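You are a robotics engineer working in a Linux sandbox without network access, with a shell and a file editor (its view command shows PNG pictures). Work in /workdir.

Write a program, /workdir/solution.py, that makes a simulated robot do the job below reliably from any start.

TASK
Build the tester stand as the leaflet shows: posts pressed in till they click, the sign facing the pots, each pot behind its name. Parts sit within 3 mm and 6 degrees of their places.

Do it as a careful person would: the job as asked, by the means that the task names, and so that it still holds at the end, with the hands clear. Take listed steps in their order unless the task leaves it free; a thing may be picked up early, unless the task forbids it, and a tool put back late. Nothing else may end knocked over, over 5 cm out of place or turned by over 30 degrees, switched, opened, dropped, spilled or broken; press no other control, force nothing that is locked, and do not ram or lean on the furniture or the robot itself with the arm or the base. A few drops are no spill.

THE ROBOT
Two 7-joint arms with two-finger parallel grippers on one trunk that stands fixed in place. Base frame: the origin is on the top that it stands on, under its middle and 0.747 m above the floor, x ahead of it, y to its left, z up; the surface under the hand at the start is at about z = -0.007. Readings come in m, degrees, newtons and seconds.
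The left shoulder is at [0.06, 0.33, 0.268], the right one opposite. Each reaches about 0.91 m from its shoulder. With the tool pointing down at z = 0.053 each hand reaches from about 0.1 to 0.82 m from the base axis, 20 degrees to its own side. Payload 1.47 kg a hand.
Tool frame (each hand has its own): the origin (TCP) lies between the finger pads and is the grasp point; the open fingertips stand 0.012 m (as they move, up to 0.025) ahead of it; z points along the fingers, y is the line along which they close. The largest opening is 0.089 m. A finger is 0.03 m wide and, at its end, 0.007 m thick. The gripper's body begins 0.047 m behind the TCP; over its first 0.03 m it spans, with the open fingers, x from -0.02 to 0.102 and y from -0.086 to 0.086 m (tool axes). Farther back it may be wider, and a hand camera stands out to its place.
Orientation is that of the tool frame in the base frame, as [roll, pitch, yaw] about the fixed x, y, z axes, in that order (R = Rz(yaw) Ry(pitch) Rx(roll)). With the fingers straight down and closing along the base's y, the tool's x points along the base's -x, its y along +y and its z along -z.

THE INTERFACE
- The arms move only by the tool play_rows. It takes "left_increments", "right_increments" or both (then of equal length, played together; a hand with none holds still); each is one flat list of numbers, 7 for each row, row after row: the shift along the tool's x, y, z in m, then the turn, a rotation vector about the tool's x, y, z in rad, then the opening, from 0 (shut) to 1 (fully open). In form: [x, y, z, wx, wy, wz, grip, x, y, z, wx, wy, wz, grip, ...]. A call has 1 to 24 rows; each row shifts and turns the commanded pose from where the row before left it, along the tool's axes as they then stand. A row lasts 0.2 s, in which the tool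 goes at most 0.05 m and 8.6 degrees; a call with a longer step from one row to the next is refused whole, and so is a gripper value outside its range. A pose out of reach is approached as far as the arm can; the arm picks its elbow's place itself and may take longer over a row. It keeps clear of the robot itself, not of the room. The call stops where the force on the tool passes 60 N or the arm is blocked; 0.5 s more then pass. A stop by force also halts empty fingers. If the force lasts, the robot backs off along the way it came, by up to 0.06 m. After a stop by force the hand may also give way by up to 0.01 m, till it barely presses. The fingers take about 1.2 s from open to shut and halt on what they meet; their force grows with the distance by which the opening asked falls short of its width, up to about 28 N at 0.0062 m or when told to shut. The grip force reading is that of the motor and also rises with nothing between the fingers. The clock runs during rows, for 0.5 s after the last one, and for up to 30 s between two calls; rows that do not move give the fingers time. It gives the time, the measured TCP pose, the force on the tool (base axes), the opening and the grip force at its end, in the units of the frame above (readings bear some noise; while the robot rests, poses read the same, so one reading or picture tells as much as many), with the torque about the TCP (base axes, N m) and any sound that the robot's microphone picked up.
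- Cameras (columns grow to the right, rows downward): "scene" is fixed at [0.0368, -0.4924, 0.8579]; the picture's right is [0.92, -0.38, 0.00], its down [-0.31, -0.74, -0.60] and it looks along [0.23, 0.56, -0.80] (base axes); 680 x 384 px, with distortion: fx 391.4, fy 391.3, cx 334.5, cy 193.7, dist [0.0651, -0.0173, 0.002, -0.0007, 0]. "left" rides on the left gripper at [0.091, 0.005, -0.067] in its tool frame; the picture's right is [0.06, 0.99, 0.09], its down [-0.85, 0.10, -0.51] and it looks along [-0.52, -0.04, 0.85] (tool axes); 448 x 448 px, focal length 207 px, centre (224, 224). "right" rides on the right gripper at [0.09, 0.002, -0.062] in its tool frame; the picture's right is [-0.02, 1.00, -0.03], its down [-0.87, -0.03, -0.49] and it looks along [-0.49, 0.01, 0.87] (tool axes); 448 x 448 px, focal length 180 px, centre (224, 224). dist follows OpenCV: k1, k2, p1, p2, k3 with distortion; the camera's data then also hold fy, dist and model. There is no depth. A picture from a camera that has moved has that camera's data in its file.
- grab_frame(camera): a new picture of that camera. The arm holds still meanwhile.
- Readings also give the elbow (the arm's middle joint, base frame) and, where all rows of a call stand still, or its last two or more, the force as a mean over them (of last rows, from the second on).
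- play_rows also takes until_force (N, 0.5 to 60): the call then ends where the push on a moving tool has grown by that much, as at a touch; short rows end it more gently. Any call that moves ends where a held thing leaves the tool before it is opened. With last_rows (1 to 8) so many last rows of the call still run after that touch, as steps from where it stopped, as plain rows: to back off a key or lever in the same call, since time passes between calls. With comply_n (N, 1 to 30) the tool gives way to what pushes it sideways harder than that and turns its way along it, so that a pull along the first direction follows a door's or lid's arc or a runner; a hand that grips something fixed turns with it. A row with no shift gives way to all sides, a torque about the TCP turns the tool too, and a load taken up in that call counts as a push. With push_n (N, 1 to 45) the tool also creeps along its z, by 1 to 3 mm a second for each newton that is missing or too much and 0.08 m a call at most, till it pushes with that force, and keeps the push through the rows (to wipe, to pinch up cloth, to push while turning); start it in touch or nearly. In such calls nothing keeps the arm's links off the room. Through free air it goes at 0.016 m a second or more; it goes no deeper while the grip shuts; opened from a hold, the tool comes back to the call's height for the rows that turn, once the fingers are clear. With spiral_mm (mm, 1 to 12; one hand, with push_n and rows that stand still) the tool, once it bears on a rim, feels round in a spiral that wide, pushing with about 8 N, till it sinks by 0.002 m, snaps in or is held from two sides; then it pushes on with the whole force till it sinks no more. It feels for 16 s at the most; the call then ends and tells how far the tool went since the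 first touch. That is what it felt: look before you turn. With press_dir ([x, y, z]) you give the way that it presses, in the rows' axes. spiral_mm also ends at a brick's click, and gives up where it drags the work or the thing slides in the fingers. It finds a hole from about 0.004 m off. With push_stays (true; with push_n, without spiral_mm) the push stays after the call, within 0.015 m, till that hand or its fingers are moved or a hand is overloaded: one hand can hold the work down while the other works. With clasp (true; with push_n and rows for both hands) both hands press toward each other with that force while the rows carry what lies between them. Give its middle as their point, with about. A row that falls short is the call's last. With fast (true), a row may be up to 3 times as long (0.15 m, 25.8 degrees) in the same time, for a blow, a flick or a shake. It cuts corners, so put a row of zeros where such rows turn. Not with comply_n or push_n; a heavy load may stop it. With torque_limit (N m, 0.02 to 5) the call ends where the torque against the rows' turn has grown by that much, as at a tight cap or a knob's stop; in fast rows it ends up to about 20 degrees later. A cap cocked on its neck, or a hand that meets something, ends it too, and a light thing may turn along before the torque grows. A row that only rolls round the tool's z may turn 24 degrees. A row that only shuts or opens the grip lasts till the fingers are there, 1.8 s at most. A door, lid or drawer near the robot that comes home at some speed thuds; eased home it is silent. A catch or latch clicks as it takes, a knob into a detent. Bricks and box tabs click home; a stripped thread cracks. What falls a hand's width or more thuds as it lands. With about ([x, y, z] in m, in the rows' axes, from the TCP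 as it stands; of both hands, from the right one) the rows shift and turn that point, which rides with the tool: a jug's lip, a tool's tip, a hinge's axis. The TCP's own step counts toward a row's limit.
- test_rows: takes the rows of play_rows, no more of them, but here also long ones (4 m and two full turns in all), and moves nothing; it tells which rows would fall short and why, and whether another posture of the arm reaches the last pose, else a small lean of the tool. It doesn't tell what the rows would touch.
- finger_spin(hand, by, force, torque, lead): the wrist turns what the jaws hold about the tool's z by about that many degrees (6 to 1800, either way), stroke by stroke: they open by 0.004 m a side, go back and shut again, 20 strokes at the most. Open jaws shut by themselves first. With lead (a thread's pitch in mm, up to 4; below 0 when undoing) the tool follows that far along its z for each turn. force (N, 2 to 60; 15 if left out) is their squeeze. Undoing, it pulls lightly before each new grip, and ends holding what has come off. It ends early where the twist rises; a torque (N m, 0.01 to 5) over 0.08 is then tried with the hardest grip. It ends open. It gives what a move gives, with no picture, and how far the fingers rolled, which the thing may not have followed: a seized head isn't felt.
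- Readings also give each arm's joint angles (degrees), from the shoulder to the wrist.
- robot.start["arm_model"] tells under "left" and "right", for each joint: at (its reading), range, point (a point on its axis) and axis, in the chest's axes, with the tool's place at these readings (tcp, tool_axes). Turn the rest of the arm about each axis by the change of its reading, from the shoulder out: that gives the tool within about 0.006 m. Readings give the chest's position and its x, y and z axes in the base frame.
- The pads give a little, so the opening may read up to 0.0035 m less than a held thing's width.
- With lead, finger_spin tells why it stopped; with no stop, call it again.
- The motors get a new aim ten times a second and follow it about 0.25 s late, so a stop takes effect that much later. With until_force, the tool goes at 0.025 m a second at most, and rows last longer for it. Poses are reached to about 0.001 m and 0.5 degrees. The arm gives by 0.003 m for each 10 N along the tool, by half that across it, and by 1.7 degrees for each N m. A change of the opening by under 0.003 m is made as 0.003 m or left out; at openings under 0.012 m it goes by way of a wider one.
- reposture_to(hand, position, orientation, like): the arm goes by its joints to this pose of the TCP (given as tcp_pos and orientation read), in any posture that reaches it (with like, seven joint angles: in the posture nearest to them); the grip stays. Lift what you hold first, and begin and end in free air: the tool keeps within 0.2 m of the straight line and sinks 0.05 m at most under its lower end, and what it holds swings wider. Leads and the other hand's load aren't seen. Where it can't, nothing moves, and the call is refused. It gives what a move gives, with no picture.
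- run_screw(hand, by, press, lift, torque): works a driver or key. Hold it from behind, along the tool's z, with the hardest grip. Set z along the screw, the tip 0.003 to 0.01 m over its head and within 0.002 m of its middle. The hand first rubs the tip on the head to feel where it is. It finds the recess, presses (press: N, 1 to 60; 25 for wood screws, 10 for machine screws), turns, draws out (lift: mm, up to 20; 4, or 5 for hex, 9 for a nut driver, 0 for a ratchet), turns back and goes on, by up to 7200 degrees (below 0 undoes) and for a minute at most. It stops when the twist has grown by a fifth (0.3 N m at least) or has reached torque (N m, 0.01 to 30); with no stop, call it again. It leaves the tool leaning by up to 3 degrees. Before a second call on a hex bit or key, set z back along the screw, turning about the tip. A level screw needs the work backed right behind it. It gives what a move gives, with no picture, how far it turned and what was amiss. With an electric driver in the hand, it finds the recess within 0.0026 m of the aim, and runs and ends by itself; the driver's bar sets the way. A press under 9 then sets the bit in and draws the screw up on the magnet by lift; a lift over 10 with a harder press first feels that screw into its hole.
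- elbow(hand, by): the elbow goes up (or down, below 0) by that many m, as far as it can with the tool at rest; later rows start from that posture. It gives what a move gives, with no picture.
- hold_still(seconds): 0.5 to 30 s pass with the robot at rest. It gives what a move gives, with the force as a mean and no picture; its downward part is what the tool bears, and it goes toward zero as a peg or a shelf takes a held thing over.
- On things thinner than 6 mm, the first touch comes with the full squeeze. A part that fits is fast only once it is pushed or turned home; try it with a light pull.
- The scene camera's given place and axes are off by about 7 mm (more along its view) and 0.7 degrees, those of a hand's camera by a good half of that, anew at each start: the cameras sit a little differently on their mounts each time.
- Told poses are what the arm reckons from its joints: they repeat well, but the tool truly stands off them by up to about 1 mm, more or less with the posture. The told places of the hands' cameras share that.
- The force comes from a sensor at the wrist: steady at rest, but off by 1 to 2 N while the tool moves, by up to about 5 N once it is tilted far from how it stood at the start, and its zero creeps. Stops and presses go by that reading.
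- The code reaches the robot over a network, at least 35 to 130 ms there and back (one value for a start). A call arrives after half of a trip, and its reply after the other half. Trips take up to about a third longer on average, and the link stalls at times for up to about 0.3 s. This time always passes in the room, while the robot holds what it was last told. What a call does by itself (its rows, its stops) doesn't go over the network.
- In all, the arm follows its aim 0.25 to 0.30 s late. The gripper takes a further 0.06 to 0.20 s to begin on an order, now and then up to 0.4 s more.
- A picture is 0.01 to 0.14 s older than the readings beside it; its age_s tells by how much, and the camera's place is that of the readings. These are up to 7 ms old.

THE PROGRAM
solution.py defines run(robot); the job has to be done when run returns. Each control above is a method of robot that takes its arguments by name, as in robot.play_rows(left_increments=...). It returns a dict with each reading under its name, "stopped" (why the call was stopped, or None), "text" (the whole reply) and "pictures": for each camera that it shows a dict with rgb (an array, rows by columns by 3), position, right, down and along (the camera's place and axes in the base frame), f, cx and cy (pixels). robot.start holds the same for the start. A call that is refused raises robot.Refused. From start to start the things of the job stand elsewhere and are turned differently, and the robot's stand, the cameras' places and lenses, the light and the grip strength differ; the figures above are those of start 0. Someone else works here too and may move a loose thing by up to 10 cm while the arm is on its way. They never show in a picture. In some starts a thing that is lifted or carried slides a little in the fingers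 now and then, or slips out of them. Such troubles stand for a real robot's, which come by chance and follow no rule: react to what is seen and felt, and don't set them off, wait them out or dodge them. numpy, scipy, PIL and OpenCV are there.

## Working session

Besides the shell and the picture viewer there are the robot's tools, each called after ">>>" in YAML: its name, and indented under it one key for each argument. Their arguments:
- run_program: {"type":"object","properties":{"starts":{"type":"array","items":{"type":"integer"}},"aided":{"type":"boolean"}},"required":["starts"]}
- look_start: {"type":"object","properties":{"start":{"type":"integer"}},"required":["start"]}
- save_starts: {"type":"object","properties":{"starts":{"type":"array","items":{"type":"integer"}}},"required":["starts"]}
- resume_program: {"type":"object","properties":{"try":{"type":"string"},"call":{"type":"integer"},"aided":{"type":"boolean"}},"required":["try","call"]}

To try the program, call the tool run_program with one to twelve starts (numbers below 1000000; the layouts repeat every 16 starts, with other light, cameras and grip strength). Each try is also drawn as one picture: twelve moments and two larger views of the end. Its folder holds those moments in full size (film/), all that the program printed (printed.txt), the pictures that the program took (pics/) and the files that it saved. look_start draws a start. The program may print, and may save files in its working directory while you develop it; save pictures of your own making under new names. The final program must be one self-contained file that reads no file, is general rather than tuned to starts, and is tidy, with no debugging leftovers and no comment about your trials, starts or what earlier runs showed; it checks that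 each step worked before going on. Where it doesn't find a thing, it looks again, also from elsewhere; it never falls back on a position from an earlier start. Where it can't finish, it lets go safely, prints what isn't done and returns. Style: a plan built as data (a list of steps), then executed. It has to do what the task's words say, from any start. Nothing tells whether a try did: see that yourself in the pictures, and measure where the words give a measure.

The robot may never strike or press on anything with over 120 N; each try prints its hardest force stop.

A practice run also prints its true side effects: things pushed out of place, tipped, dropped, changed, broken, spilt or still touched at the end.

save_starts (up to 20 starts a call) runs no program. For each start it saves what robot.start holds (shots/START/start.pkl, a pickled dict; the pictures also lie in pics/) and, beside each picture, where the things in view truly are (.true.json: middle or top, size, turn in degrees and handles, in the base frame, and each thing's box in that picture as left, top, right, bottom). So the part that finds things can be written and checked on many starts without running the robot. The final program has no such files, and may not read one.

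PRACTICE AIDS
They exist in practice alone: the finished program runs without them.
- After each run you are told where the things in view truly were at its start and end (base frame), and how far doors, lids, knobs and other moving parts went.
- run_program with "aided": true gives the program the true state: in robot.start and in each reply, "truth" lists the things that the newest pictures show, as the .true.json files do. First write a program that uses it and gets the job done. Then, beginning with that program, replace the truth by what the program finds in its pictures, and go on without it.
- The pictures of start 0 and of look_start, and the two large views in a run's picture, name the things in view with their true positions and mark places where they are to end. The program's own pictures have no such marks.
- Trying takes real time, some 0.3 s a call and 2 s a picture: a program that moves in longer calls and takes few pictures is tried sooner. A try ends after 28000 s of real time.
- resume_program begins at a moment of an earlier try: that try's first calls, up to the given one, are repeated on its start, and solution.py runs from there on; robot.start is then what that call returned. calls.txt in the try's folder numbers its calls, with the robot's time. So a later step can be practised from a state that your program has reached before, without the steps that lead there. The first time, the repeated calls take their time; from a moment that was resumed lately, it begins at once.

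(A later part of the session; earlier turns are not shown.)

```bash
cd /workdir && cat src/a_geometry.py
```

```text
"""Builds the tester stand: two posts, the top shelf, the sign, the cup and three pots.

Every part is found by fitting its outline to pictures of the hand cameras, which are first
calibrated on the stand's base. PLAN, at the end of the file, lists the steps.
"""
import itertools
from collections import namedtuple
from functools import cached_property

import cv2
import numpy as np
from numpy.linalg import inv, norm
from scipy.optimize import least_squares
from scipy.spatial.transform import Rotation

MM = 1e-3
DEG = np.pi / 180
UP = np.array([0.0, 0.0, 1.0])


# ---------------------------------------------------------------- poses (4 x 4 matrices)

def frame(axes, origin):
    pose = np.eye(4)
    pose[:3, :3], pose[:3, 3] = axes[:3, :3], origin
    return pose


def shift(x, y, z):
    return frame(np.eye(3), (x, y, z))


def twist(x):
    """The pose of a shift x[:3] and a rotation vector x[3:6]."""
    return frame(cv2.Rodrigues(np.asarray(x[3:6], float))[0], x[:3])


def rx(degrees):
    return twist([0, 0, 0, degrees * DEG, 0, 0])


def ry(degrees):
    return twist([0, 0, 0, 0, degrees * DEG, 0])


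def rz(degrees):
    return twist([0, 0, 0, 0, 0, degrees * DEG])


def apply(pose, points):
    """Points carried by a pose, or by each of a stack of poses."""
    moved = np.asarray(points) @ np.swapaxes(pose[..., :3, :3], -1, -2)
    return moved + (pose[:3, 3] if pose.ndim == 2 else pose[:, None, :3, 3])


def place(pose):
    return pose[..., :3, 3]


def raised(pose, height):
    return shift(0, 0, height) @ pose


def unit(vector):
    return vector / (norm(vector, axis=-1, keepdims=True) + 1e-12)


def heading(vector):
    return np.arctan2(vector[1], vector[0]) / DEG


def wrap(degrees):
    return (degrees + 180) % 360 - 180


def angle(a, b):
    return np.arctan2(norm(np.cross(a, b)), np.dot(a, b)) / DEG


def swing(a, b):
    """The rotation vector of the shortest turn from direction a to direction b."""
    return unit(np.cross(a, b)) * angle(a, b) * DEG


def aligned(pose, axis, direction):
    """The pose turned about its origin till the given axis has that direction."""
    return frame(twist([0, 0, 0, *swing(pose[:3, axis], direction)]) @ pose, place(pose))


def grid(*axes):
    return np.stack(np.meshgrid(*axes, indexing="ij"), -1).reshape(-1, len(axes)).astype(float)


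def span(low, high, step):
    return np.linspace(low, high, int(np.ceil((high - low) / step - 1e-6)) + 1)


def spread(turns, origins):
    """The stack of poses with each of the turns at each of the origins."""
    poses = np.tile(np.asarray(turns), (len(origins), 1, 1))
    poses[:, :3, 3] += np.repeat(origins, len(turns), 0)
    return poses


# ---------------------------------------------------------------- shapes
# An edge is a row of six numbers: a point and the direction in which the edge runs there.

def line(a, b, trim=1.5 * MM):
    a, b = np.array(a, float), np.array(b, float)
    length, along = norm(b - a), unit(b - a)
    trim = min(trim, length / 3)
    t = span(trim, length - trim, 2.5 * MM)[:, None]
    return np.c_[a + t * along, 0 * t + along]


def ring(x, y, z, radius):
    a = np.linspace(0, 2 * np.pi, max(16, int(radius * 2.4 / MM)), endpoint=False)
    return np.c_[x + radius * np.cos(a), y + radius * np.sin(a), z + 0 * a, -np.sin(a), np.cos(a), 0 * a]


def rectangle(x, y, z, a, b, trim=1.5 * MM):
    ends = [(x - a, y - b, z), (x + a, y - b, z), (x + a, y + b, z), (x - a, y + b, z)]
    return np.vstack([line(ends[i - 1], ends[i], trim) for i in range(4)])


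def facing(edges, eye):
    """How squarely the outer wall under each edge of a level outline faces the eye."""
    to_eye = unit(eye - edges[:, :3])
    return to_eye[:, 0] * edges[:, 4] - to_eye[:, 1] * edges[:, 3]


def box_corners(boxes):
    return np.vstack([grid(*box.T) for box in boxes])


def box_gaps(boxes, points):
    """The least distance of the points from each box, below 0 where one lies inside."""
    if not len(points):
        return np.ones(len(boxes))
    out = np.maximum(boxes[:, None, 0] - points, points - boxes[:, None, 1])
    return (norm(np.maximum(out, 0), axis=2) + np.minimum(out.max(2), 0)).min(1)


def boxes_hide(boxes, eye, points):
    t = (boxes[:, :, None] - eye) / (points - eye + 1e-12)
    enter, leave = t.min(1).max(2), t.max(1).min(2)
    return ((enter < leave) & (enter < 1) & (enter > 0)).any(0)


Tint = namedtuple("Tint", "hue saturation value")
WOOD = Tint((15, 75), (0.2, 0.9), (0.1, 1))
DARK_BROWN = Tint((-5, 50), (0.25, 1), (0.06, 0.5))
ORANGE_BROWN = Tint((5, 50), (0.42, 1), (0.1, 1))
GREEN = Tint((75, 145), (0.33, 1), (0.08, 1))
PURPLE = Tint((245, 370), (0.13, 1), (0.06, 1))
GREY = Tint((0, 360), (0, 0.33), (0.05, 0.85))


class Round:
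    """A turned part: cylinders (bottom, top, radius) along z, about its middle."""
    sections = ()
    shows_top = True
    reversible = False
    along_mm = (0,)

    def __init__(self, scale, tint):
        self.tint, self.k = tint, scale * MM
        self.cylinders = np.array(self.sections) * scale * MM
        self.half = self.cylinders[-1, 1]
        self.radius = self.cylinders[:, 2].max()
        self.cloud = np.vstack([ring(0, 0, z, r)[::2, :3] for low, high, r in self.cylinders
                                for z in span(low, high, 5 * MM)]
                               + [ring(0, 0, self.half, self.cylinders[-1, 2] * k)[::2, :3] for k in (0.3, 0.65)])
        self.skin = np.array(self.skin_mm) * scale * MM
        self.width = self.width_mm * scale * MM
        self.core = grid([0], [0], np.linspace(-0.6, 0.6, 5) * self.half)
        self.same = np.array([rz(a) for a in range(0, 360, 10)])

    def hides(self, eye, points, beyond=1.0):
        d, hidden = points - eye + 1e-12, np.zeros(len(points), bool)
        a, b = (d[:, :2] ** 2).sum(1), d[:, :2] @ eye[:2]
        for low, high, radius in self.cylinders + np.array([0.25, -0.25, -0.25]) * MM:
            root = np.sqrt(np.maximum(b * b - a * (eye[:2] @ eye[:2] - radius ** 2), 0))
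            caps = (np.array([[low], [high]]) - eye[2]) / d[:, 2]
            enter, leave = np.maximum((-b - root) / a, caps.min(0)), np.minimum((root - b) / a, caps.max(0))
            hidden |= (enter < leave) & (enter < beyond) & (enter > 0)
        return hidden

    def edges(self, eye):
        edges = []
        for low, high, radius in self.cylinders:
            edges += [ring(0, 0, low, radius), ring(0, 0, high, radius)]
            for side in (-1, 1) if norm(eye[:2]) > 1.3 * radius else ():
                a = heading(eye) * DEG + side * np.arccos(radius / norm(eye[:2]))
                x, y = radius * np.cos(a), radius * np.sin(a)
                edges.append(line((x, y, low), (x, y, high)))
        edges = np.vstack(edges)
        top = self.shows_top & (edges[:, 2] > self.half - 1e-6) & (eye[2] > self.half)
        return edges[top | ~self.hides(eye, edges[:, :3], np.inf)]


class Post(Round):
    sections = ((-35.7, -24.5, 4.3), (-24.5, 24.5, 10.7), (24.5, 35.7, 4.3))
    skin_mm = ((0, 0, 0), (0, 0, -17), (0, 0, 17), (0, 0, -8), (0, 0, 8))
    width_mm = 22
    tips_mm = (-6, 1, -13, 8, 13, 16)
    shows_top = False
    reversible = True


class Cup(Round):
    sections = ((-22.2, -0.3, 17.8), (-0.3, 2.6, 21.2), (2.6, 22.2, 18.9))
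    skin_mm = ((0, 0, 12), (11, 0, 12), (-11, 0, 12), (0, 11, 12), (0, -11, 12), (0, 0, -10))
    width_mm = 38.6
    tips_mm = (6, 10)


class Pot(Round):
    sections = ((-19.2, 7, 21), (7, 19.5, 21.7))
    skin_mm = ((17, 0, 17), (-17, 0, 17), (9, 15, 17), (9, -15, 17), (-9, 15, 17), (-9, -15, 17))
    width_mm = 43.2
    tips_mm = (0, 6)


class Board:
    """A flat part: boxes about its middle, with holes and prints in its top."""
    tint = WOOD
    boxes_mm = holes_mm = prints_mm = skin_mm = ()
    core = np.zeros((1, 3))
    same = np.eye(4)[None]
    reversible = False

    def __init__(self, scale):
        k = self.k = scale * MM
        self.boxes = np.array(self.boxes_mm) * k
        a, b, self.half = self.boxes[0, 1]
        self.width = 2 * b
        self.skin = np.array(self.skin_mm) * k
        self.cloud = np.vstack([grid(*[span(low, high, self.grain) for low, high in box.T]) for box in self.boxes])
        self.outline = rectangle(0, 0, self.half, a, b)
        self.marks = np.vstack(
            [np.zeros((0, 6))] + [ring(x * k, y * k, self.half, r * k) for x, y, r in self.holes_mm]
            + [rectangle(x * k, y * k, self.half, p * k, q * k, 3 * MM) for x, y, p, q in self.prints_mm])

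    def hides(self, eye, points):
        return boxes_hide(self.boxes, eye, points)

    def edges(self, eye):
        wall = facing(self.outline, eye)
        return np.vstack([self.outline[(wall < 0.02) | (wall > 0.2)], self.marks])


class Base(Board):
    """x runs along the row of pots, to the right of someone who reads the names; y away from them."""
    grain = 9 * MM
    boxes_mm = (((-125, -78, -9), (125, 78, 9)),)
    holes_mm = ((-95, 46, 5.2), (95, 46, 5.2))
    recesses_mm = ((-75, -26, 23.4), (0, -26, 23.4), (75, -26, 23.4))
    prints_mm = ((-75, -64, 33.7, 9.8), (0, -64, 33.7, 9.8), (75, -64, 33.7, 9.8))
    skin_mm = grid((-112, -37, 37, 112), (-30, 10), [9])

    def edges(self, eye):
        rims = np.vstack([ring(x, y, self.half, r) for x, y, r in np.array(self.recesses_mm) * self.k])
        return np.vstack([super().edges(eye), rims[facing(rims, eye) > 0]])


class Shelf(Board):
    grain = 6 * MM
    boxes_mm = (((-115, -26, -6), (115, 26, 6)),)
    holes_mm = ((52, 0, 19), (-95, 0, 5.4), (95, 0, 5.4))
    prints_mm = ((-30, 0, 40.8, 3.3),)
    skin_mm = grid((-100, -60, -20, 20, 85), (-16, 16), [6])
    along_mm = (0, -20, 20, -40, 40, -60, 60, -80, 80)
    tips_mm = (-4.5,)


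class Holder(Board):
    """One of the blocks on the tray in which the posts are kept."""
    tint = GREY
    grain = 3 * MM
    boxes_mm = (((-13, -13, -8), (13, 13, 8)),)
    holes_mm = ((0, 0, 5.5),)
    skin_mm = grid((-8, 8), (-8, 8), [8])


class Sign(Board):
    """Stands in its x-z plane, with the tab below and the lettering toward -y."""
    tint = PURPLE
    grain = 6 * MM
    boxes_mm = (((-60, -2.5, -27), (60, 2.5, 39)), ((-40, -2.5, -39), (40, 2.5, -27)))
    skin_mm = grid((0, -48, 48), [0], (10, -12, 29))
    along_mm = (0, -20, 20)
    tips_mm = (6,)
    rim_mm = (((53, 39), (-53, 39)), ((-60, 32), (-60, -27)), ((-60, -27), (-40, -27)),
              ((40, -27), (60, -27)), ((60, -27), (60, 32)))

    def edges(self, eye):
        edges = np.vstack([line((a[0], 0, a[1]), (b[0], 0, b[1])) for a, b in np.array(self.rim_mm) * self.k])
        to_eye = eye - edges[:, :3]
        rim_in_view = to_eye[:, 0] * edges[:, 5] - to_eye[:, 2] * edges[:, 3] > 0
        near = np.array([0, np.copysign(self.width / 2, eye[1]), 0, 0, 0, 0])
        edges = [edges[rim_in_view] - near, edges[rim_in_view | (abs(eye[1]) > 3 * self.width)] + near]
        for side in (-1, 1):
            corner = np.array([52 * side, 0, 31]) * self.k
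            out = side * unit(np.cross((0, 1, 0), eye - corner))
            if out[2] > -0.2:
                edges.append([(*(corner + 8 * self.k * out + (0, y * MM, 0)), 0, 1, 0) for y in span(-1, 1, 0.4)])
        return np.vstack(edges)


class Leaflet:
    """The instructions, which lean back from their foot along x."""
    width, height, lean = 0.43, 0.35, 35

    def __init__(self):
        self.cloud = self.sheet(span(-0.6, 0.6, 0.04), span(0, 1, 0.04))

    def sheet(self, across, up):
        return apply(rx(-self.lean), grid(across, [0], up) * (self.width, 0, self.height))

    def hides(self, eye, points):
        return np.zeros(len(points), bool)


Thing = namedtuple("Thing", "part pose")


def cloud_of(things):
    return np.vstack([np.zeros((0, 3))] + [apply(pose, part.cloud) for part, pose in things])


FULL_OPENING = 0.0887
FINGER_BOXES = 6


def fingertip(opening):
    """How far the fingertips stand ahead of the TCP: they swing forward as they shut."""
    return np.sqrt(0.055 ** 2 - (opening / 2 - 0.0089) ** 2) - 0.0305


def hand_boxes(opening):
    """The hand as boxes in the tool frame: fingers first, then links, body, camera and wrist."""
    h, t = opening / 2 / MM, fingertip(opening) / MM
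    halves = np.array([((-11, h, t - 5), (11, h + 6.5, t)), ((-16, h, t - 41), (16, h + 6.5, t - 3.5)),
                       ((-9, h, t - 41), (9, h + 9.5, t - 9)), ((-16, h, t - 56), (16, h + 16, t - 39)),
                       ((-16, min(h, 20), t - 75), (16, h + 30, t - 54))])
    mirrored = np.sort(halves * (1, -1, 1), axis=1)
    wide = max(56, h + 42)
    body = [((-21, -wide, -100), (21, wide, -47)), ((-60, -56, -150), (40, 56, -77)),
            ((66, -25, -115), (122, 25, -47)), ((20, -15, -135), (100, 15, -85)), ((-50, -50, -290), (50, 50, -150))]
    return np.vstack([np.stack([halves, mirrored], 1).reshape(-1, 2, 3), body]) * MM



class Hand:
    """A hand as the other one sees it and has to keep clear of it."""

    def __init__(self, opening):
        self.boxes = hand_boxes(opening) + np.array([[-MM], [MM]])
        self.cloud = np.vstack([grid(*[span(low, high, 0.02) for low, high in box.T]) for box in self.boxes])

    def hides(self, eye, points):
        return boxes_hide(self.boxes, eye, points)
```

```bash
cd /workdir && cat src/b_vision.py
```

```text
# ---------------------------------------------------------------- pictures

def sample(image, pixels, how=cv2.INTER_LINEAR):
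    where = np.ascontiguousarray(pixels, np.float32).reshape(len(pixels), -1, 2)
    return cv2.remap(image, where, None, how).reshape(pixels.shape[:-1] + image.shape[2:])


class View:
    """A picture of a hand camera; `mount` corrects the camera's told pose."""

    def __init__(self, picture, tool, opening, mount):
        self.image = cv2.GaussianBlur(np.asarray(picture["rgb"], np.float32), (0, 0), 0.7)
        axes = np.c_[picture["right"], picture["down"], picture["along"]]
        self.told = frame(Rotation.from_matrix(axes).as_matrix(), picture["position"])
        self.focal, self.centre = picture["f"], np.array([picture["cx"], picture["cy"]]) - 0.5
        self.tool, self.opening = tool, opening
        self.masks, self.screens = {}, []
        self.remount(mount)

    def remount(self, mount):
        self.camera = self.told @ mount
        self.inverse, self.eye = inv(self.camera), place(self.camera)
        free = np.zeros(self.image.shape[:2], np.uint8)
        free[3:-3, 3:-3] = 1
        self.inside = free > 0
        self.hand = hand_boxes(self.opening)[:11]
        for box in self.hand + np.array([[-MM], [MM]]):
            outline = np.clip(self.pixels(apply(self.tool, box_corners([box]))), -3000, 3000)
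            cv2.fillConvexPoly(free, cv2.convexHull(outline.round().astype(np.int32)), 0)
        self.free = free > 0

    def lens(self, points):
        return self.focal * points[..., :2] / np.maximum(points[..., 2:], MM) + self.centre

    def pixels(self, points):
        return self.lens(apply(self.inverse, points))

    def on_level(self, pixels, z):
        """Where the rays through the pixels meet the height z."""
        rays = np.c_[(pixels - self.centre) / self.focal, np.ones(len(pixels))] @ self.camera[:3, :3].T
        return self.eye + rays * (z - self.eye[2]) / np.minimum(rays[:, 2:], -1e-3)

    def index(self, pixels):
        rows, columns = self.free.shape
        return (np.clip(pixels[..., 1] + 0.5, 0, rows - 1).astype(int),
                np.clip(pixels[..., 0] + 0.5, 0, columns - 1).astype(int))

    @cached_property
    def hsv(self):
        hsv = cv2.cvtColor(self.image / 255, cv2.COLOR_RGB2HSV)
        hsv[..., 0] = (hsv[..., 0] + 25) % 360 - 25
        return hsv

    def mask(self, tint):
        if tint not in self.masks:
            low, high = np.array(tint).T
            mask = cv2.medianBlur(((self.hsv - low) % 360 <= high - low + 1e-3).all(2).astype(np.uint8), 3)
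            self.masks[tint] = cv2.morphologyEx(mask, cv2.MORPH_CLOSE, np.ones((5, 5))) > 0
        return self.masks[tint]

    @cached_property
    def edge_distance(self):
        """For each of eight directions, each pixel's distance from an edge that runs across it."""
        image = cv2.GaussianBlur(self.image, (0, 0), 0.6)
        gx, gy = cv2.Sobel(image, -1, 1, 0) / 8, cv2.Sobel(image, -1, 0, 1) / 8
        xx, xy, yy = (gx * gx).sum(2), (gx * gy).sum(2), (gy * gy).sum(2)
        turn = 0.5 * np.arctan2(2 * xy, xx - yy)
        steep = 1000 * np.sqrt(xx + yy) / (20 + image.mean(2))
        edges = cv2.Canny((steep * np.cos(turn)).astype(np.int16), (steep * np.sin(turn)).astype(np.int16),
                          28, 55, L2gradient=True) > 0
        return np.stack([cv2.distanceTransform((~edges | (abs(np.sin(turn - k * np.pi / 8)) > 0.38)).astype(np.uint8),
                                               cv2.DIST_L2, 3) for k in range(8)])

    def nearness(self, poses, edges, tolerance, before_hand=False):
        """For each pose, how near the edges come to edges of the picture (0 to 1)."""
        scores = [np.zeros(0)]
        for start in range(0, len(poses), 2000):
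            stack = self.inverse @ poses[start:start + 2000]
            pixels = self.lens(apply(stack, edges[:, :3]))
            along = self.lens(apply(stack, edges[:, :3] + 1e-4 * edges[:, 3:])) - pixels
            k = np.round(np.arctan2(along[..., 0], -along[..., 1]) * 8 / np.pi).astype(int) % 8
            at = self.index(pixels)
            near = 1 / (1 + (self.edge_distance[(k, *at)] / tolerance) ** 2)
            scores.append(np.where((self.inside if before_hand else self.free)[at], near, 0.35).mean(1))
        return np.concatenate(scores)

    def sees(self, points, others=()):
        """Which points are in the picture, behind neither the hand nor the other things."""
        back = inv(self.tool)
        seen = self.inside[self.index(self.pixels(points))]
        seen &= ~boxes_hide(self.hand, apply(back, self.eye), apply(back, points + MM * unit(self.eye - points)))
        for part, pose in (*others, *self.screens):
            back = inv(pose)
            seen &= ~part.hides(apply(back, self.eye), apply(back, points + 4 * MM * unit(self.eye - points)))
        return seen

    def match(self, pose, edges, reach):
        """For each edge: the likeliest edge of the picture within reach pixels across it."""
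        pixels = self.pixels(apply(pose, edges[:, :3]))
        along = unit(self.pixels(apply(pose, edges[:, :3] + 1e-4 * edges[:, 3:])) - pixels)
        across = np.c_[-along[:, 1], along[:, 0]]
        steps = np.arange(-reach - 1, reach + 1.01, 0.5)
        where = pixels[:, None] + across[:, None] * steps[:, None]
        strips = [sample(self.image, where + along[:, None] * k) for k in (-1, 0, 1)]
        colours = sum(strips) / 3
        light = 20 + colours.mean((1, 2))[:, None]
        steep = norm(colours[:, 2:] - colours[:, :-2], axis=2) / light
        askew = norm(strips[2] - strips[0], axis=2)[:, 2:-2] / (2 * light)
        middle, steps = steep[:, 1:-1], steps[2:-2]
        peak = (middle >= steep[:, 2:]) & (middle > steep[:, :-2]) & self.inside[self.index(where[:, 2:-2])]
        rows, best = np.arange(len(edges)), np.argmax(np.sqrt(middle) * peak * np.exp(-0.5 * (steps / reach) ** 2), 1)
        a, b, c = (steep[rows, best + k] for k in range(3))
        offset = steps[best] + 0.5 * np.clip(0.5 * (a - c) / np.minimum(a - 2 * b + c, -1e-9), -1, 1)
        square = np.clip(2 - askew[rows, best] / (0.3 * b + 1e-9), 0, 1)
        weight = np.clip((b - 0.02) / 0.05, 0, 1) * peak[rows, best] * square
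        return Match(edges[:, :3], pixels + across * offset[:, None], across, offset, weight)


Match = namedtuple("Match", "points pixels across offset weight")
Found = namedtuple("Found", "score pose")
LIKELY, CREDIBLE, SURE = 0.48, 0.65, 0.75


# ---------------------------------------------------------------- fitting a part to pictures

def edges_in_view(part, pose, view, others):
    edges = part.edges(apply(inv(pose), view.eye))
    seen = view.sees(apply(pose, edges[:, :3]), others)
    return edges[seen], seen.mean()


def fit(part, pose, views, leeway, others=(), reaches=(5, 4, 3, 2, 2), axes=None):
    """Draws a pose onto the pictures' edges.

    leeway holds how far it may be off in each of six ways (mm, degrees), about the part's middle
    and along the given axes, else along those of the room.
    """
    pivot = frame(np.eye(3) if axes is None else axes, place(pose))
    rest, x = inv(pivot) @ pose, np.zeros(6)
    stiffness = (np.array(leeway) * np.repeat([MM, DEG], 3)) ** -2.0
    for reach in reaches:
        pose = pivot @ twist(x) @ rest
        seen = [(view, edges_in_view(part, pose, view, others)[0]) for view in views]
        matches = [(view, view.match(pose, edges, reach)) for view, edges in seen if len(edges) > 5]
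        if not matches:
            break

        def misses(x):
            moved = pivot @ twist(x) @ rest
            return np.concatenate([((view.pixels(apply(moved, m.points)) - m.pixels) * m.across).sum(1)
                                   for view, m in matches])

        miss = misses(x)
        slope = np.stack([(misses(x + 1e-5 * e) - miss) / 1e-5 for e in np.eye(6)], 1)
        for _ in range(3):
            weight = np.concatenate([m.weight for _, m in matches]) / (1 + (2 * miss / reach) ** 2) ** 2
            step = np.linalg.solve(slope.T @ (slope * weight[:, None]) + np.diag(stiffness),
                                   slope.T @ (weight * miss) + stiffness * x)
            x, miss = x - step, miss - slope @ step
    return pivot @ twist(x) @ rest


def agreement(part, pose, view, others=(), within=1.1):
    """How well a picture bears a pose out (0 to 1), and what share of the part it shows."""
    edges, share = edges_in_view(part, pose, view, others)
    if len(edges) < 10:
        return 0.0, 0.0
    match = view.match(pose, edges, 2)
    at = view.index(view.pixels(apply(pose, part.skin)))
    open_skin = view.free[at] & view.sees(apply(pose, part.skin), others)
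    coloured = (view.mask(part.tint)[at][open_skin].sum() + 0.5) / (open_skin.sum() + 0.5)
    return float(np.mean(match.weight * (abs(match.offset) < within)) * min(1, coloured / 0.7)), share


def judge(part, pose, views, others=()):
    """The agreement over several pictures; a part that few of them show counts less."""
    scores, shares = np.array([agreement(part, pose, view, others) for view in views]).T
    return Found(float(scores @ shares / max(shares.sum(), 0.6 * min(len(views), 2))), pose)


def nearness(part, poses, view, tolerance=2.5, count=50):
    """View.nearness for a part, whose outline depends on the side that it is seen from."""
    eyes = ((view.eye - place(poses))[:, None] @ poses[:, :3, :3])[:, 0]
    if isinstance(part, Round):
        spins = np.tile(np.eye(4), (len(poses), 1, 1))
        x, y = unit(eyes[:, :2] + 1e-9).T
        spins[:, 0, 0], spins[:, 0, 1], spins[:, 1, 0], spins[:, 1, 1] = x, -y, y, x
        poses, eyes = poses @ spins, np.c_[norm(eyes[:, :2], axis=1), 0 * x, eyes[:, 2]]
        sides = np.round(np.arctan2(eyes[:, 2], eyes[:, 0]) / (10 * DEG))
    else:
        sides = (eyes > 0) @ (1, 2, 4)
    scores = np.zeros(len(poses))
    for side in np.unique(sides):
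        edges = part.edges(eyes[sides == side].mean(0))
        scores[sides == side] = view.nearness(poses[sides == side], edges[::max(1, len(edges) // count)], tolerance)
    return scores


def peaks(poses, scores, count, apart):
    """The best poses, no two of them closer together than apart."""
    best = []
    while len(best) < count and len(poses):
        best.append(poses[scores.argmax()])
        far = norm(place(poses) - place(best[-1]), axis=1) > apart
        poses, scores = poses[far], scores[far]
    return best


def coloured(tint, points, views):
    """For each row of points: in how many pictures they show, and what share has the tint there."""
    shown = right = 0
    for view in views:
        at = view.index(view.pixels(points))
        shown, right = shown + view.free[at].mean(1), right + (view.free[at] & view.mask(tint)[at]).mean(1)
    return shown, right / np.maximum(shown, 1e-6)


def resting_ways(part):
    """The ways in which a part may rest: its turns, and the height of its middle over its foot."""
    if isinstance(part, Round):
        lying = [rz(a) @ ry(90) for a in range(0, 180 if part.reversible else 360, 12)]
        ways = [([np.eye(4)], part.half), (lying, part.radius)]
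        return ways if part.reversible else ways + [([rx(180)], part.half)]
    if isinstance(part, Sign):
        return [([rz(a) for a in range(0, 180, 4)], part.half),
                ([rz(a) @ rx(90) for a in range(0, 360, 5)], part.width / 2)]
    return [([rz(a) for a in range(0, 90, 10)], part.half)]


def guesses_by_tint(part, views, spots, table):
    """Likely poses over the spots, for each way of resting in turn."""
    for turns, height in resting_ways(part):
        origins = np.vstack([np.c_[spots, np.full(len(spots), table + height + k * MM)] for k in (3, 10, 18)])
        around = 0.7 * part.skin if len(turns) == 1 else grid((-8 * MM, 0, 8 * MM), (-8 * MM, 0, 8 * MM), [0])
        shown, share = coloured(part.tint, origins[:, None] + around, views)
        keep = np.flatnonzero((shown > 1.2) & (share > 0.2))
        poses = spread(turns, origins[keep[np.argsort(-share[keep], kind="stable")[:400000 // len(turns)]]])
        poses = poses[coloured(part.tint, apply(poses, part.skin), views)[1] > 0.65]
        if len(poses):
            yield peaks(poses, sum(nearness(part, poses, view, count=30) for view in views), 8, 8 * MM)


def shelf_guesses(part, views, spots, table):
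    """Likely poses of the shelf: laid every way round the circles that may be its big hole."""
    x, _, radius = np.array(part.holes_mm[0]) * part.k
    turns = [rz(a) @ ry(b) @ shift(-x, 0, -part.half) for a in range(0, 360, 2) for b in (-7, 0, 7)]
    circles = spread([np.eye(4)], np.vstack([np.c_[spots, np.full(len(spots), table + k * MM)] for k in (15, 23, 31, 39)]))
    scores = sum(view.nearness(circles, ring(0, 0, 0, radius)[::3], 2.5) for view in views)
    poses = spread(turns, place(np.array(peaks(circles, scores, 24, 7 * MM))))
    yield peaks(poses, sum(nearness(part, poses, view, 3, 80) for view in views), 5, 6 * MM)


def overlap(a, b):
    """Whether two things take up much the same room."""
    apart = norm(apply(a.pose, a.part.core)[:, None] - apply(b.pose, b.part.core), axis=2).min()
    return apart < max(0.35 * (a.part.width + b.part.width), 0.012)


def settle(part, pose, views, others, reaches=(6, 4, 3)):
    """Fits a resting part: level if the pictures allow, since most things rest so, else tilted."""
    axis = np.argmax(abs(pose[2, :3]))
    level = aligned(pose, axis, UP * np.sign(pose[2, axis]))
    level = fit(part, level, views, (8, 8, 8, 0.01, 0.01, 8), others, reaches + (2,))
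    tilted = fit(part, pose, views, (8, 8, 8, 4, 4, 8), others, reaches + (3, 2, 2))
    level, tilted = judge(part, level, views, others), judge(part, tilted, views, others)
    return tilted if tilted.score > level.score + (0.08 if isinstance(part, Round) else 0.03) else level


def search(part, views, spots, table, others=(), wanted=1):
    """The poses in which the pictures show the part over any of the spots, best first."""
    found = []
    for guesses in (shelf_guesses if isinstance(part, Shelf) else guesses_by_tint)(part, views, spots, table):
        found += [settle(part, pose, views, others) for pose in guesses]
        found = sorted((f for f in found if f.score > LIKELY and f.pose[2, 3] > table),
                       key=lambda f: 0.1 * (f.pose[2, 2] < -0.5) - f.score)
        taken = [thing for thing in others if isinstance(thing.part, Round) and not isinstance(part, Holder)]
        found = [f for i, f in enumerate(found) if not any(
            overlap(thing, Thing(part, f.pose)) for thing in taken + [Thing(part, g.pose) for g in found[:i]])]
        if sum(f.score > SURE for f in found) >= wanted:
            break
    return found


def centred(part, held):
    """A part's pose in the tool frame, once the flat pads have squared it up between them."""
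    if isinstance(part, Round):
        turn = swing(held[:3, 2], held[:3, 2] * (1, 0, 1))
    else:
        turn = swing(held[:3, 1], held[:3, 1] * (0, 1, 0))
    held = frame(twist([0, 0, 0, *turn]) @ held, place(held))
    return shift(0, -held[1, 3], 0) @ held


def fit_held(part, tool, held, views, leeway):
    """Fits a held part, which can only slide and turn along the pads; gives its pose in the tool frame."""
    pose = fit(part, tool @ held, views, (leeway, 0.3, leeway, 0.2, 1.5 * leeway, 0.2), (), (3, 3, 2, 2), tool)
    return Found(judge(part, pose, views).score, inv(tool) @ pose)


def find_held(part, tool, held, views):
    """Like fit_held, for a part that may have slid far."""
    pad = shift(0, 0, 0.01)
    slides = spread([pad @ ry(a) @ inv(pad) for a in range(-24, 25, 3)], grid(span(-16, 16, 1.6), [0], span(-16, 16, 1.6)) * MM)
    scores = -2 * norm(place(slides), axis=1) - 0.1 * abs(slides[:, 0, 2])
    for view in views:
        edges = edges_in_view(part, tool @ held, view, ())[0]
        if len(edges) > 10:
            scores += view.nearness(tool @ slides @ held, edges[::1 + len(edges) // 120], 2.5, True)
    finds = [fit_held(part, tool, pose, views, 2) for pose in [held, *peaks(slides @ held, scores, 6, 3 * MM)]]
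    return max(finds, key=lambda f: f.score - 2 * norm(place(f.pose) - place(held)))


def find_leaflet(views, table):
    """The leaflet: where the pictures are whiter inside its outline than outside."""
    leaflet = Leaflet()
    poses = spread([rz(a) for a in range(-110, -69, 4)], grid(span(0.3, 0.6, 0.01), span(-0.3, 0.5, 0.02), [table]))
    foot = [leaflet.sheet(span(-0.45, 0.45, 0.06), [up]) for up in (0.03, -0.03)]
    sides = [leaflet.sheet((-out, out), span(0.05, 0.4, 0.05)) for out in (0.45, 0.55)]
    score = 0
    for view, (inner, outer) in itertools.product(views, (foot, sides)):
        inner, outer = (view.index(view.pixels(apply(poses, points))) for points in (inner, outer))
        white = view.image.min(2)
        score = score + (np.minimum(white[inner] - white[outer], 100) * view.free[inner] * view.free[outer]).mean(1)
    return Thing(leaflet, poses[score.argmax()])


# ---------------------------------------------------------------- the base and the cameras

def find_base(view, base, level, sizes):
    """The base in one picture, sought from its green name. Its distance goes with its size."""
    count, labels, stats, _ = cv2.connectedComponentsWithStats(view.mask(GREEN).astype(np.uint8))
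    poses = []
    for label in 1 + np.argsort(-stats[1:, cv2.CC_STAT_AREA])[:5]:
        points = view.on_level(np.argwhere(labels == label)[:, ::-1], level)
        (x, y), (a, b), turn = cv2.minAreaRect((points[:, :2] / MM).astype(np.float32))
        if 45 < max(a, b) < 95 and 10 < min(a, b) < 32:
            turns = [rz(turn + 90 * (a < b) + flip + more) @ shift(-p * base.k, -q * base.k, -base.half)
                     for flip in (0, 180) for more in range(-8, 9) for p, q, _, _ in base.prints_mm]
            poses.append(spread(turns, view.eye + (np.array([x * MM, y * MM, level]) - view.eye) / sizes[:, None]))
    if not poses:
        return Found(0.0, None)
    poses = np.vstack(poses)
    found = []
    for pose in peaks(poses, nearness(base, poses, view, 3, 150), 3, 4 * MM):
        pose = fit(base, pose, [view], (20, 20, 20, 0.1, 0.1, 3), reaches=(8, 6, 5, 4))
        pose = fit(base, pose, [view], (20, 20, 20, 2, 2, 2), reaches=(4, 3, 2, 2))
        found.append(judge(base, pose, [view]))
    return max(found, key=lambda f: f.score)


Calibration = namedtuple("Calibration", "mount pose scale misfit")


def solve_mount(sightings, scale=None):
    """A camera's mount, the base's pose and (unless given) the kit's scale, from pictures of the base."""
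    views = [view for view, _ in sightings]
    points = [edges_in_view(Base(1), pose, view, ())[0][:, :3] for view, pose in sightings]
    pixels = [view.pixels(apply(pose, p)) for (view, pose), p in zip(sightings, points)]

    def misses(x):
        stand = shift(*x[6:9]) @ rz(x[9])
        return np.concatenate([(view.lens(apply(inv(view.told @ twist(x)) @ stand, p * (scale or x[10]))) - q).ravel()
                               for view, p, q in zip(views, points, pixels)])

    pose = sightings[0][1]
    result = least_squares(misses, np.r_[np.zeros(6), place(pose), heading(pose[:3, 0]), 1], method="lm")
    x = result.x
    return Calibration(twist(x), shift(*x[6:9]) @ rz(x[9]), scale or x[10], np.sqrt(np.mean(result.fun ** 2)))


def refit_sightings(sightings):
    """Each picture's own pose of the base, begun from where the clearest pictures agree on it."""
    mount, stand, scale, _ = solve_mount([(view, found.pose) for view, found in sightings if found.score > 0.9])
    for view, _ in sightings:
        seen = inv(view.told @ mount) @ stand
        found = judge(Base(1), fit(Base(1), view.told @ frame(seen, place(seen) / scale), [view],
                                   (20, 20, 20, 2, 2, 2), reaches=(3, 2, 2)), [view])
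        if found.score > SURE:
            yield view, found.pose
```

```bash
cd /workdir && cat src/c_motion.py
```

```text
# ---------------------------------------------------------------- the arms

DOWN = ry(180)
UPPER_ARM, FOREARM, WRIST_OFFSET, TOOL_LENGTH = 0.298, 0.351, 0.076, 0.247
UPPER_KINK, FOREARM_KINK = 10.2, 12.7
INNER_REACH = 0.24
SIDE_STIFFNESS = 6.7 / MM


class Trouble(Exception):
    """A step went wrong in a way that another attempt may mend."""


def pointing(yaw, lean=0):
    """The fingers down; at yaw 0 the camera is on the robot's side, and a lean tips them away from it."""
    return rz(yaw) @ ry(-lean) @ DOWN


def tilt_and_yaw(pose):
    tilt = swing(-UP, pose[:3, 2])
    return tilt, heading((twist([0, 0, 0, *-tilt]) @ pose @ DOWN)[:3, 0])


def step_between(a, b):
    """The shift and rotation vector from pose a to pose b, in the axes of a."""
    step = inv(a) @ b
    return np.r_[place(step), Rotation.from_matrix(step[:3, :3]).as_rotvec()]


def distance(a, b):
    """How far two poses are apart, in mm and in degrees."""
    step = step_between(a, b)
    return np.array([norm(step[:3]) / MM, norm(step[3:]) / DEG])


def dot(a, b):
    return (a * b).sum(-1, keepdims=True)


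def corner(a, b, opposite):
    """The angle between the sides a and b of a triangle."""
    return np.arccos(np.clip((a * a + b * b - opposite * opposite) / (2 * a * b), -1, 1))


def bounds(part):
    return np.array([[part.cloud.min(0), part.cloud.max(0)]])


def gaps(boxes, pose, cloud):
    """box_gaps for boxes that ride on a pose; points far from all of them are passed over."""
    points = apply(inv(pose), cloud)
    near = ((points > boxes[:, 0].min(0) - 0.03) & (points < boxes[:, 1].max(0) + 0.03)).all(1)
    return box_gaps(boxes, points[near])


Posture = namedtuple("Posture", "slew lift swivel elbow twist bend roll")


class Arm:
    """One arm. `pose` is the tool's measured pose, `aim` the commanded one, `load` what it holds."""

    def __init__(self, robot, name):
        self.robot, self.name, self.side = robot, name, 1 if name == "left" else -1
        self.shoulder = np.add(robot.start["chest position"], robot.start["arm_model"][name]["point"][0])
        self.mount, self.clicks, self.parked, self.load = np.eye(4), 0, False, None
        self.read(robot.start)
        self.aim, self.grip = self.pose, self.opening
        self.eye = apply(inv(self.pose), robot.start["pictures"][name]["position"])

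    def read(self, reply):
        def reading(key):
            return np.array(reply[f"{self.name}_{key}"], float)

        turn = Rotation.from_euler("xyz", reading("orientation"), degrees=True)
        self.pose = frame(turn.as_matrix(), reading("tcp_pos"))
        self.force, self.elbow, self.opening = reading("contact_force"), reading("elbow"), float(reading("opening"))
        self.clicks += any(word in str(reply.get("heard")) for word in ("snap", "click"))

    def view(self):
        picture = self.robot.grab_frame(camera=self.name)["pictures"][self.name]
        return View(picture, self.pose, self.opening, self.mount)

    def holds(self, part):
        return self.grip == 0 and max(0.4 * part.width, part.width - 4 * MM) < self.opening < part.width + 5 * MM

    def bearing(self, point):
        return heading(point - self.shoulder)

    def posture(self, poses):
        """The joint angles at a pose, or at each of a stack of poses, with the elbow straight up."""
        x, y, z = (poses[..., :3, k] for k in range(3))
        flange = place(poses) - TOOL_LENGTH * z - self.shoulder
        forearm = unit(unit(flange * (1, 1, 0)) - UP)
        for _ in range(8):
            wrist = flange - WRIST_OFFSET * unit(forearm - z * dot(forearm, z))
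            out, stretch = unit(wrist * (1, 1, 0)), norm(wrist, axis=-1, keepdims=True)
            lift = np.arccos(wrist[..., 2:] / stretch) - corner(UPPER_ARM, stretch, FOREARM) - UPPER_KINK * DEG
            elbow = np.pi - corner(UPPER_ARM, FOREARM, stretch) + (UPPER_KINK + FOREARM_KINK) * DEG
            forearm = unit(forearm + 3 * (out * np.sin(lift + elbow) + UP * np.cos(lift + elbow)))
        across = np.cross(UP, out)
        twist = np.arctan2(dot(z, across), dot(z, np.cross(across, forearm)))
        angles = (-self.side * np.arctan2(out[..., 1:2], out[..., :1]), lift, 0 * lift, elbow, -self.side * twist,
                  np.arccos(dot(forearm, z)), self.side * np.arctan2(dot(forearm, y), dot(forearm, x)))
        return Posture(*(a[..., 0] / DEG for a in angles))

    def strain(self, poses):
        """How awkward each pose is for the arm; infinite where it is out of the question."""
        slew, _, _, elbow, twist, bend, roll = self.posture(poses)
        tilt = np.arccos(np.clip(-poses[..., 2, 2], -1, 1)) / DEG
        strain = (tilt / 50) ** 2 + tilt / 40 + abs(roll) / 600 + np.maximum(abs(roll) - 140, 0) / 20
        strain += np.maximum(30 - bend, 0) / 10 + np.maximum(elbow - 176, 0) / 3
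        possible = (tilt < 96) & (abs(slew) < 110) & (45 < elbow) & (elbow < 188) & (abs(twist) < 135)
        return np.where(possible & (bend > 12) & (abs(roll) < 168), strain, np.inf)

    def outline(self):
        """Points on the hand and the forearm as they stand."""
        wrist = apply(self.pose, (0, 0, -TOOL_LENGTH))
        forearm = wrist + span(0, 1, 0.06)[:, None, None] * (self.elbow - wrist) + 0.05 * grid(*[(-1, 1)] * 3)
        return np.vstack([apply(self.pose, Hand(self.opening).cloud), forearm.reshape(-1, 3)])

    def outward(self, pose):
        """The pose, moved away from the shoulder if it is too near for the hand to turn there."""
        out = (place(pose) - self.shoulder) * (1, 1, 0)
        return shift(*unit(out) * max(0, INNER_REACH - norm(out))) @ pose

    def crossing(self, start, end, shares):
        """Poses on the way from one pose to another; the hand turns the way in which the wrist has room."""
        (tilt, yaw), (end_tilt, end_yaw) = tilt_and_yaw(start), tilt_and_yaw(end)
        here, there = self.posture(start), self.posture(end)
        rough = self.side * (there.roll - here.roll - there.slew + here.slew)
        turn = rough + wrap(end_yaw - yaw - rough)
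        a, b = np.r_[place(start), tilt], np.r_[place(end), end_tilt]
        return [self.outward(twist(a + (b - a) * t) @ pointing(yaw + turn * t)) for t in shares]

    def rows(self, poses):
        steps = [step_between(a, b) for a, b in zip([self.aim, *poses], poses)]
        grip = min(1.0, self.grip / FULL_OPENING)
        return {f"{self.name}_increments": [float(value) for step in steps for value in (*step, grip)]}

    def reaches(self, pose):
        return "every row is in reach" in self.robot.test_rows(**self.rows([pose]))["text"]

    def divided(self, waypoints, pace):
        """The waypoints cut into rows of at most pace mm."""
        poses = []
        for a, b in zip([self.aim, *waypoints], waypoints):
            count = int(np.ceil((distance(a, b) / (pace, 8.2)).max() - 1e-4))
            poses += [a @ twist(step_between(a, b) * (k + 1) / count) for k in range(count)]
        return poses

    def play(self, poses, **options):
        """Plays a row for each pose; gives the reason if the robot stops before the last."""
        for start in range(0, len(poses), 24):
            reply = self.robot.play_rows(**self.rows(poses[start:start + 24]), **options)
            self.read(reply)
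            if reply["stopped"]:
                return reply["stopped"]
            self.aim = poses[start:start + 24][-1]
        return None

    def check_arrival(self, pose, stopped):
        miss = distance(self.pose, pose)
        self.aim = self.pose if stopped or (miss > (1.2, 0.8)).any() else pose
        if stopped or (miss > (8, 4)).any():
            raise Trouble(f"the {self.name} arm stopped: {stopped or 'it fell short'}")

    def move(self, *waypoints, pace=40):
        """Goes through free air in straight lines."""
        if any(distance(self.aim, pose).max() > 0.05 for pose in waypoints):
            self.check_arrival(waypoints[-1], self.play(self.divided(waypoints, pace) + [waypoints[-1]]))

    def swing_to(self, pose):
        """Goes through free air by the joints, which keeps the elbow up."""
        orientation = Rotation.from_matrix(pose[:3, :3]).as_euler("xyz", degrees=True)
        try:
            reply = self.robot.reposture_to(hand=self.name, position=place(pose).tolist(),
                                            orientation=orientation.tolist(), like=list(map(float, self.posture(pose))))
        except self.robot.Refused as refusal:
            raise Trouble(f"the {self.name} arm can't go there ({refusal})") from None
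        self.read(reply)
        self.check_arrival(pose, reply["stopped"])

    def steady(self, pose):
        """Goes to a pose close by, then takes up what the joints' friction leaves over."""
        self.move(pose, pace=10)
        if (distance(self.pose, pose) > (0.3, 0.3)).any():
            self.play([self.aim @ inv(self.pose) @ pose] * 2)
        self.aim = frame(pose, (*place(pose)[:2], self.pose[2, 3]))

    def lower(self, depth, force, pace):
        """Goes straight down, but stops at a touch; tells whether it touched."""
        stopped = self.play(self.divided([raised(self.aim, -depth)], pace), until_force=force)
        if stopped:
            self.aim = raised(self.aim, self.pose[2, 3] - self.aim[2, 3])
        return bool(stopped)

    def push(self, free_force, limit):
        """Pushes down harder and harder, taking up the arm's sideways give, till it clicks or the limit is reached."""
        clicks, start = self.clicks, self.pose
        for _ in range(22):
            load = self.force - free_force
            if self.clicks > clicks or load[2] > limit or distance(start, self.pose)[0] > 12:
                break
            aside = place(start) - place(self.pose) + load / SIDE_STIFFNESS
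            self.play([shift(*aside[:2], -1.8 * MM) @ self.aim] * 2)

    def feel_round(self):
        """Lets a part that bears on a rim feel for its hole."""
        self.play([self.aim] * 6, push_n=10, spiral_mm=4, press_dir=(-self.aim[2, :3]).tolist())
        self.aim = self.pose

    def rise(self, height, pace=20):
        """Goes straight up, also out of a touch."""
        stopped = self.play(self.divided([raised(self.aim, height)], pace) + [raised(self.aim, height)])
        if stopped or (distance(self.pose, self.aim) > (1.2, 0.8)).any():
            self.aim = self.pose

    def open_to(self, width):
        if abs(width - self.grip) > MM:
            self.grip = width
            self.play([self.aim] * 2)

    def outlook(self, target, yaw, reach, lean, ahead):
        """The pose from which the camera sees the target from that far, so many degrees toward the fingers."""
        turn = pointing(yaw, lean)
        return self.outward(frame(turn, target - apply(turn, self.eye + reach * ry(-ahead)[:3, 2])))

    def travel(self, end, cloud):
        """Goes to a pose by the lowest arch that keeps the hand and its load clear of the cloud."""
        riders = [(hand_boxes(max(self.grip, self.opening)), np.eye(4))]
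        if self.load:
            riders.append((bounds(self.load.part), self.load.pose))
        for height in np.arange(min(self.aim[2, 3], end[2, 3], 0.33), 0.34, 0.012):
            up, over = (raised(pose, max(0, height - pose[2, 3])) for pose in (self.aim, end))
            a, b = self.outward(up), self.outward(over)
            if all(gaps(boxes, pose @ seat, cloud).min() > 0.02
                   for pose in [up, over, *self.crossing(a, b, span(0, 1, 0.04))] for boxes, seat in riders):
                break
        legs = max(1, norm(place(b) - place(a)) / 0.14, angle(a[:3, 2], b[:3, 2]) / 25)
        self.parked = False
        self.move(up, a, pace=30)
        for pose in self.crossing(a, b, span(0, 1, 1 / legs)[1:]):
            self.swing_to(pose)
        self.move(over, end, pace=30)


# ---------------------------------------------------------------- choosing grips

PAD_MIDDLE = 14 * MM
PAD_CORNERS = np.array([(11, 14), (16, 10.5)]) * MM
Site = namedtuple("Site", "pose cloud floor")
Option = namedtuple("Option", "cost tool opening")


def ways_to_hold(part, sideways):
    """Ways to hold a part: a cost, and the tool's pose in the part's frame."""
    leans = (35, 42, 50, 60, 70, 80, 90) if sideways else (0, 8, 16, 24)
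    for (rank, tips), along, lean in itertools.product(enumerate(part.tips_mm), part.along_mm, leans):
        sine, cosine = np.sin(lean * DEG), np.cos(lean * DEG)
        height = tips * part.k + (PAD_CORNERS @ (sine, cosine)).max()
        aside = max(0, (PAD_CORNERS @ (cosine, sine)).max() - part.width / 2 + 2.5 * MM) if sideways else 0
        for way, spin in itertools.product((1, -1) if lean else (1,), (0,) if len(part.same) > 1 else (0, 180)):
            pad = shift(along * part.k, 0, height) @ rz(spin) @ shift(way * aside, 0, 0) @ ry(way * lean)
            yield 0.5 * rank + abs(along) / 60, pad @ DOWN @ shift(0, 0, PAD_MIDDLE - fingertip(part.width))


def options(arm, part, hold, site, plays):
    """The ways in which the hand can have a part at a site in that hold, best first."""
    part_poses = site.pose @ part.same
    tools = part_poses @ hold
    costs = np.where(abs(tools[:, 2, 1]) < (0.08 if abs(site.pose[2, 2]) < 0.5 else 0.3), arm.strain(tools), np.inf)
    found = []
    for index in np.flatnonzero(costs < np.inf):
        tool, rated = tools[index], []
        for play in plays:
            boxes = hand_boxes(part.width + 2 * play)
            room = gaps(boxes, tool, site.cloud)
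            body = min(room[FINGER_BOXES:].min(), gaps(boxes[10:], hold, part.cloud).min() + 4 * MM,
                       apply(tool, box_corners(boxes[FINGER_BOXES:]))[:, 2].min() - site.floor)
            fingers = room[:FINGER_BOXES].min()
            if fingers > 0.7 * MM and body > 4 * MM:
                cramp = max(0, 1 - fingers / 0.007) + max(0, 1 - body / 0.02) + 0.4 * (1 - play / plays[0])
                rated.append(Option(costs[index] + 2.5 * cramp, tool, part.width + 2 * play))
                if cramp == 0:
                    break
        found += sorted(rated, key=lambda option: option.cost)[:1]
    return sorted(found, key=lambda option: option.cost)


def transfers(arm, part, sources, target):
    """The options (each with its source's pose) for taking a part so that it can be set down at the target."""
    pairs = []
    for source in sources:
        sideways = isinstance(part, Round) and min(abs(source.pose[2, 2]), abs(target.pose[2, 2])) < 0.6
        for cost, hold in sorted(ways_to_hold(part, sideways), key=lambda entry: entry[0]):
            least = cost + sum(arm.strain(site.pose @ part.same @ hold).min() for site in (source, target))
            if least < min([20] + [pair[0] + 1 for pair in pairs]):
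                picks = options(arm, part, hold, source, (8 * MM, 5 * MM, 3 * MM))[:4]
                puts = options(arm, part, hold, target, (3.5 * MM,))[:1] if picks else []
                pairs += [(cost + pick.cost + put.cost, source.pose, pick) for pick in picks for put in puts]
    return [pair[1:] for pair in sorted(pairs, key=lambda pair: pair[0])]


def level_grip(part, goal, held, tool):
    """The tool's pose that has a held part at its goal; for a round part, the one nearest to `tool`."""
    if isinstance(part, Round):
        goal = frame(aligned(tool @ held, 2, goal[:3, 2]), place(goal))
    return goal @ inv(held)
```

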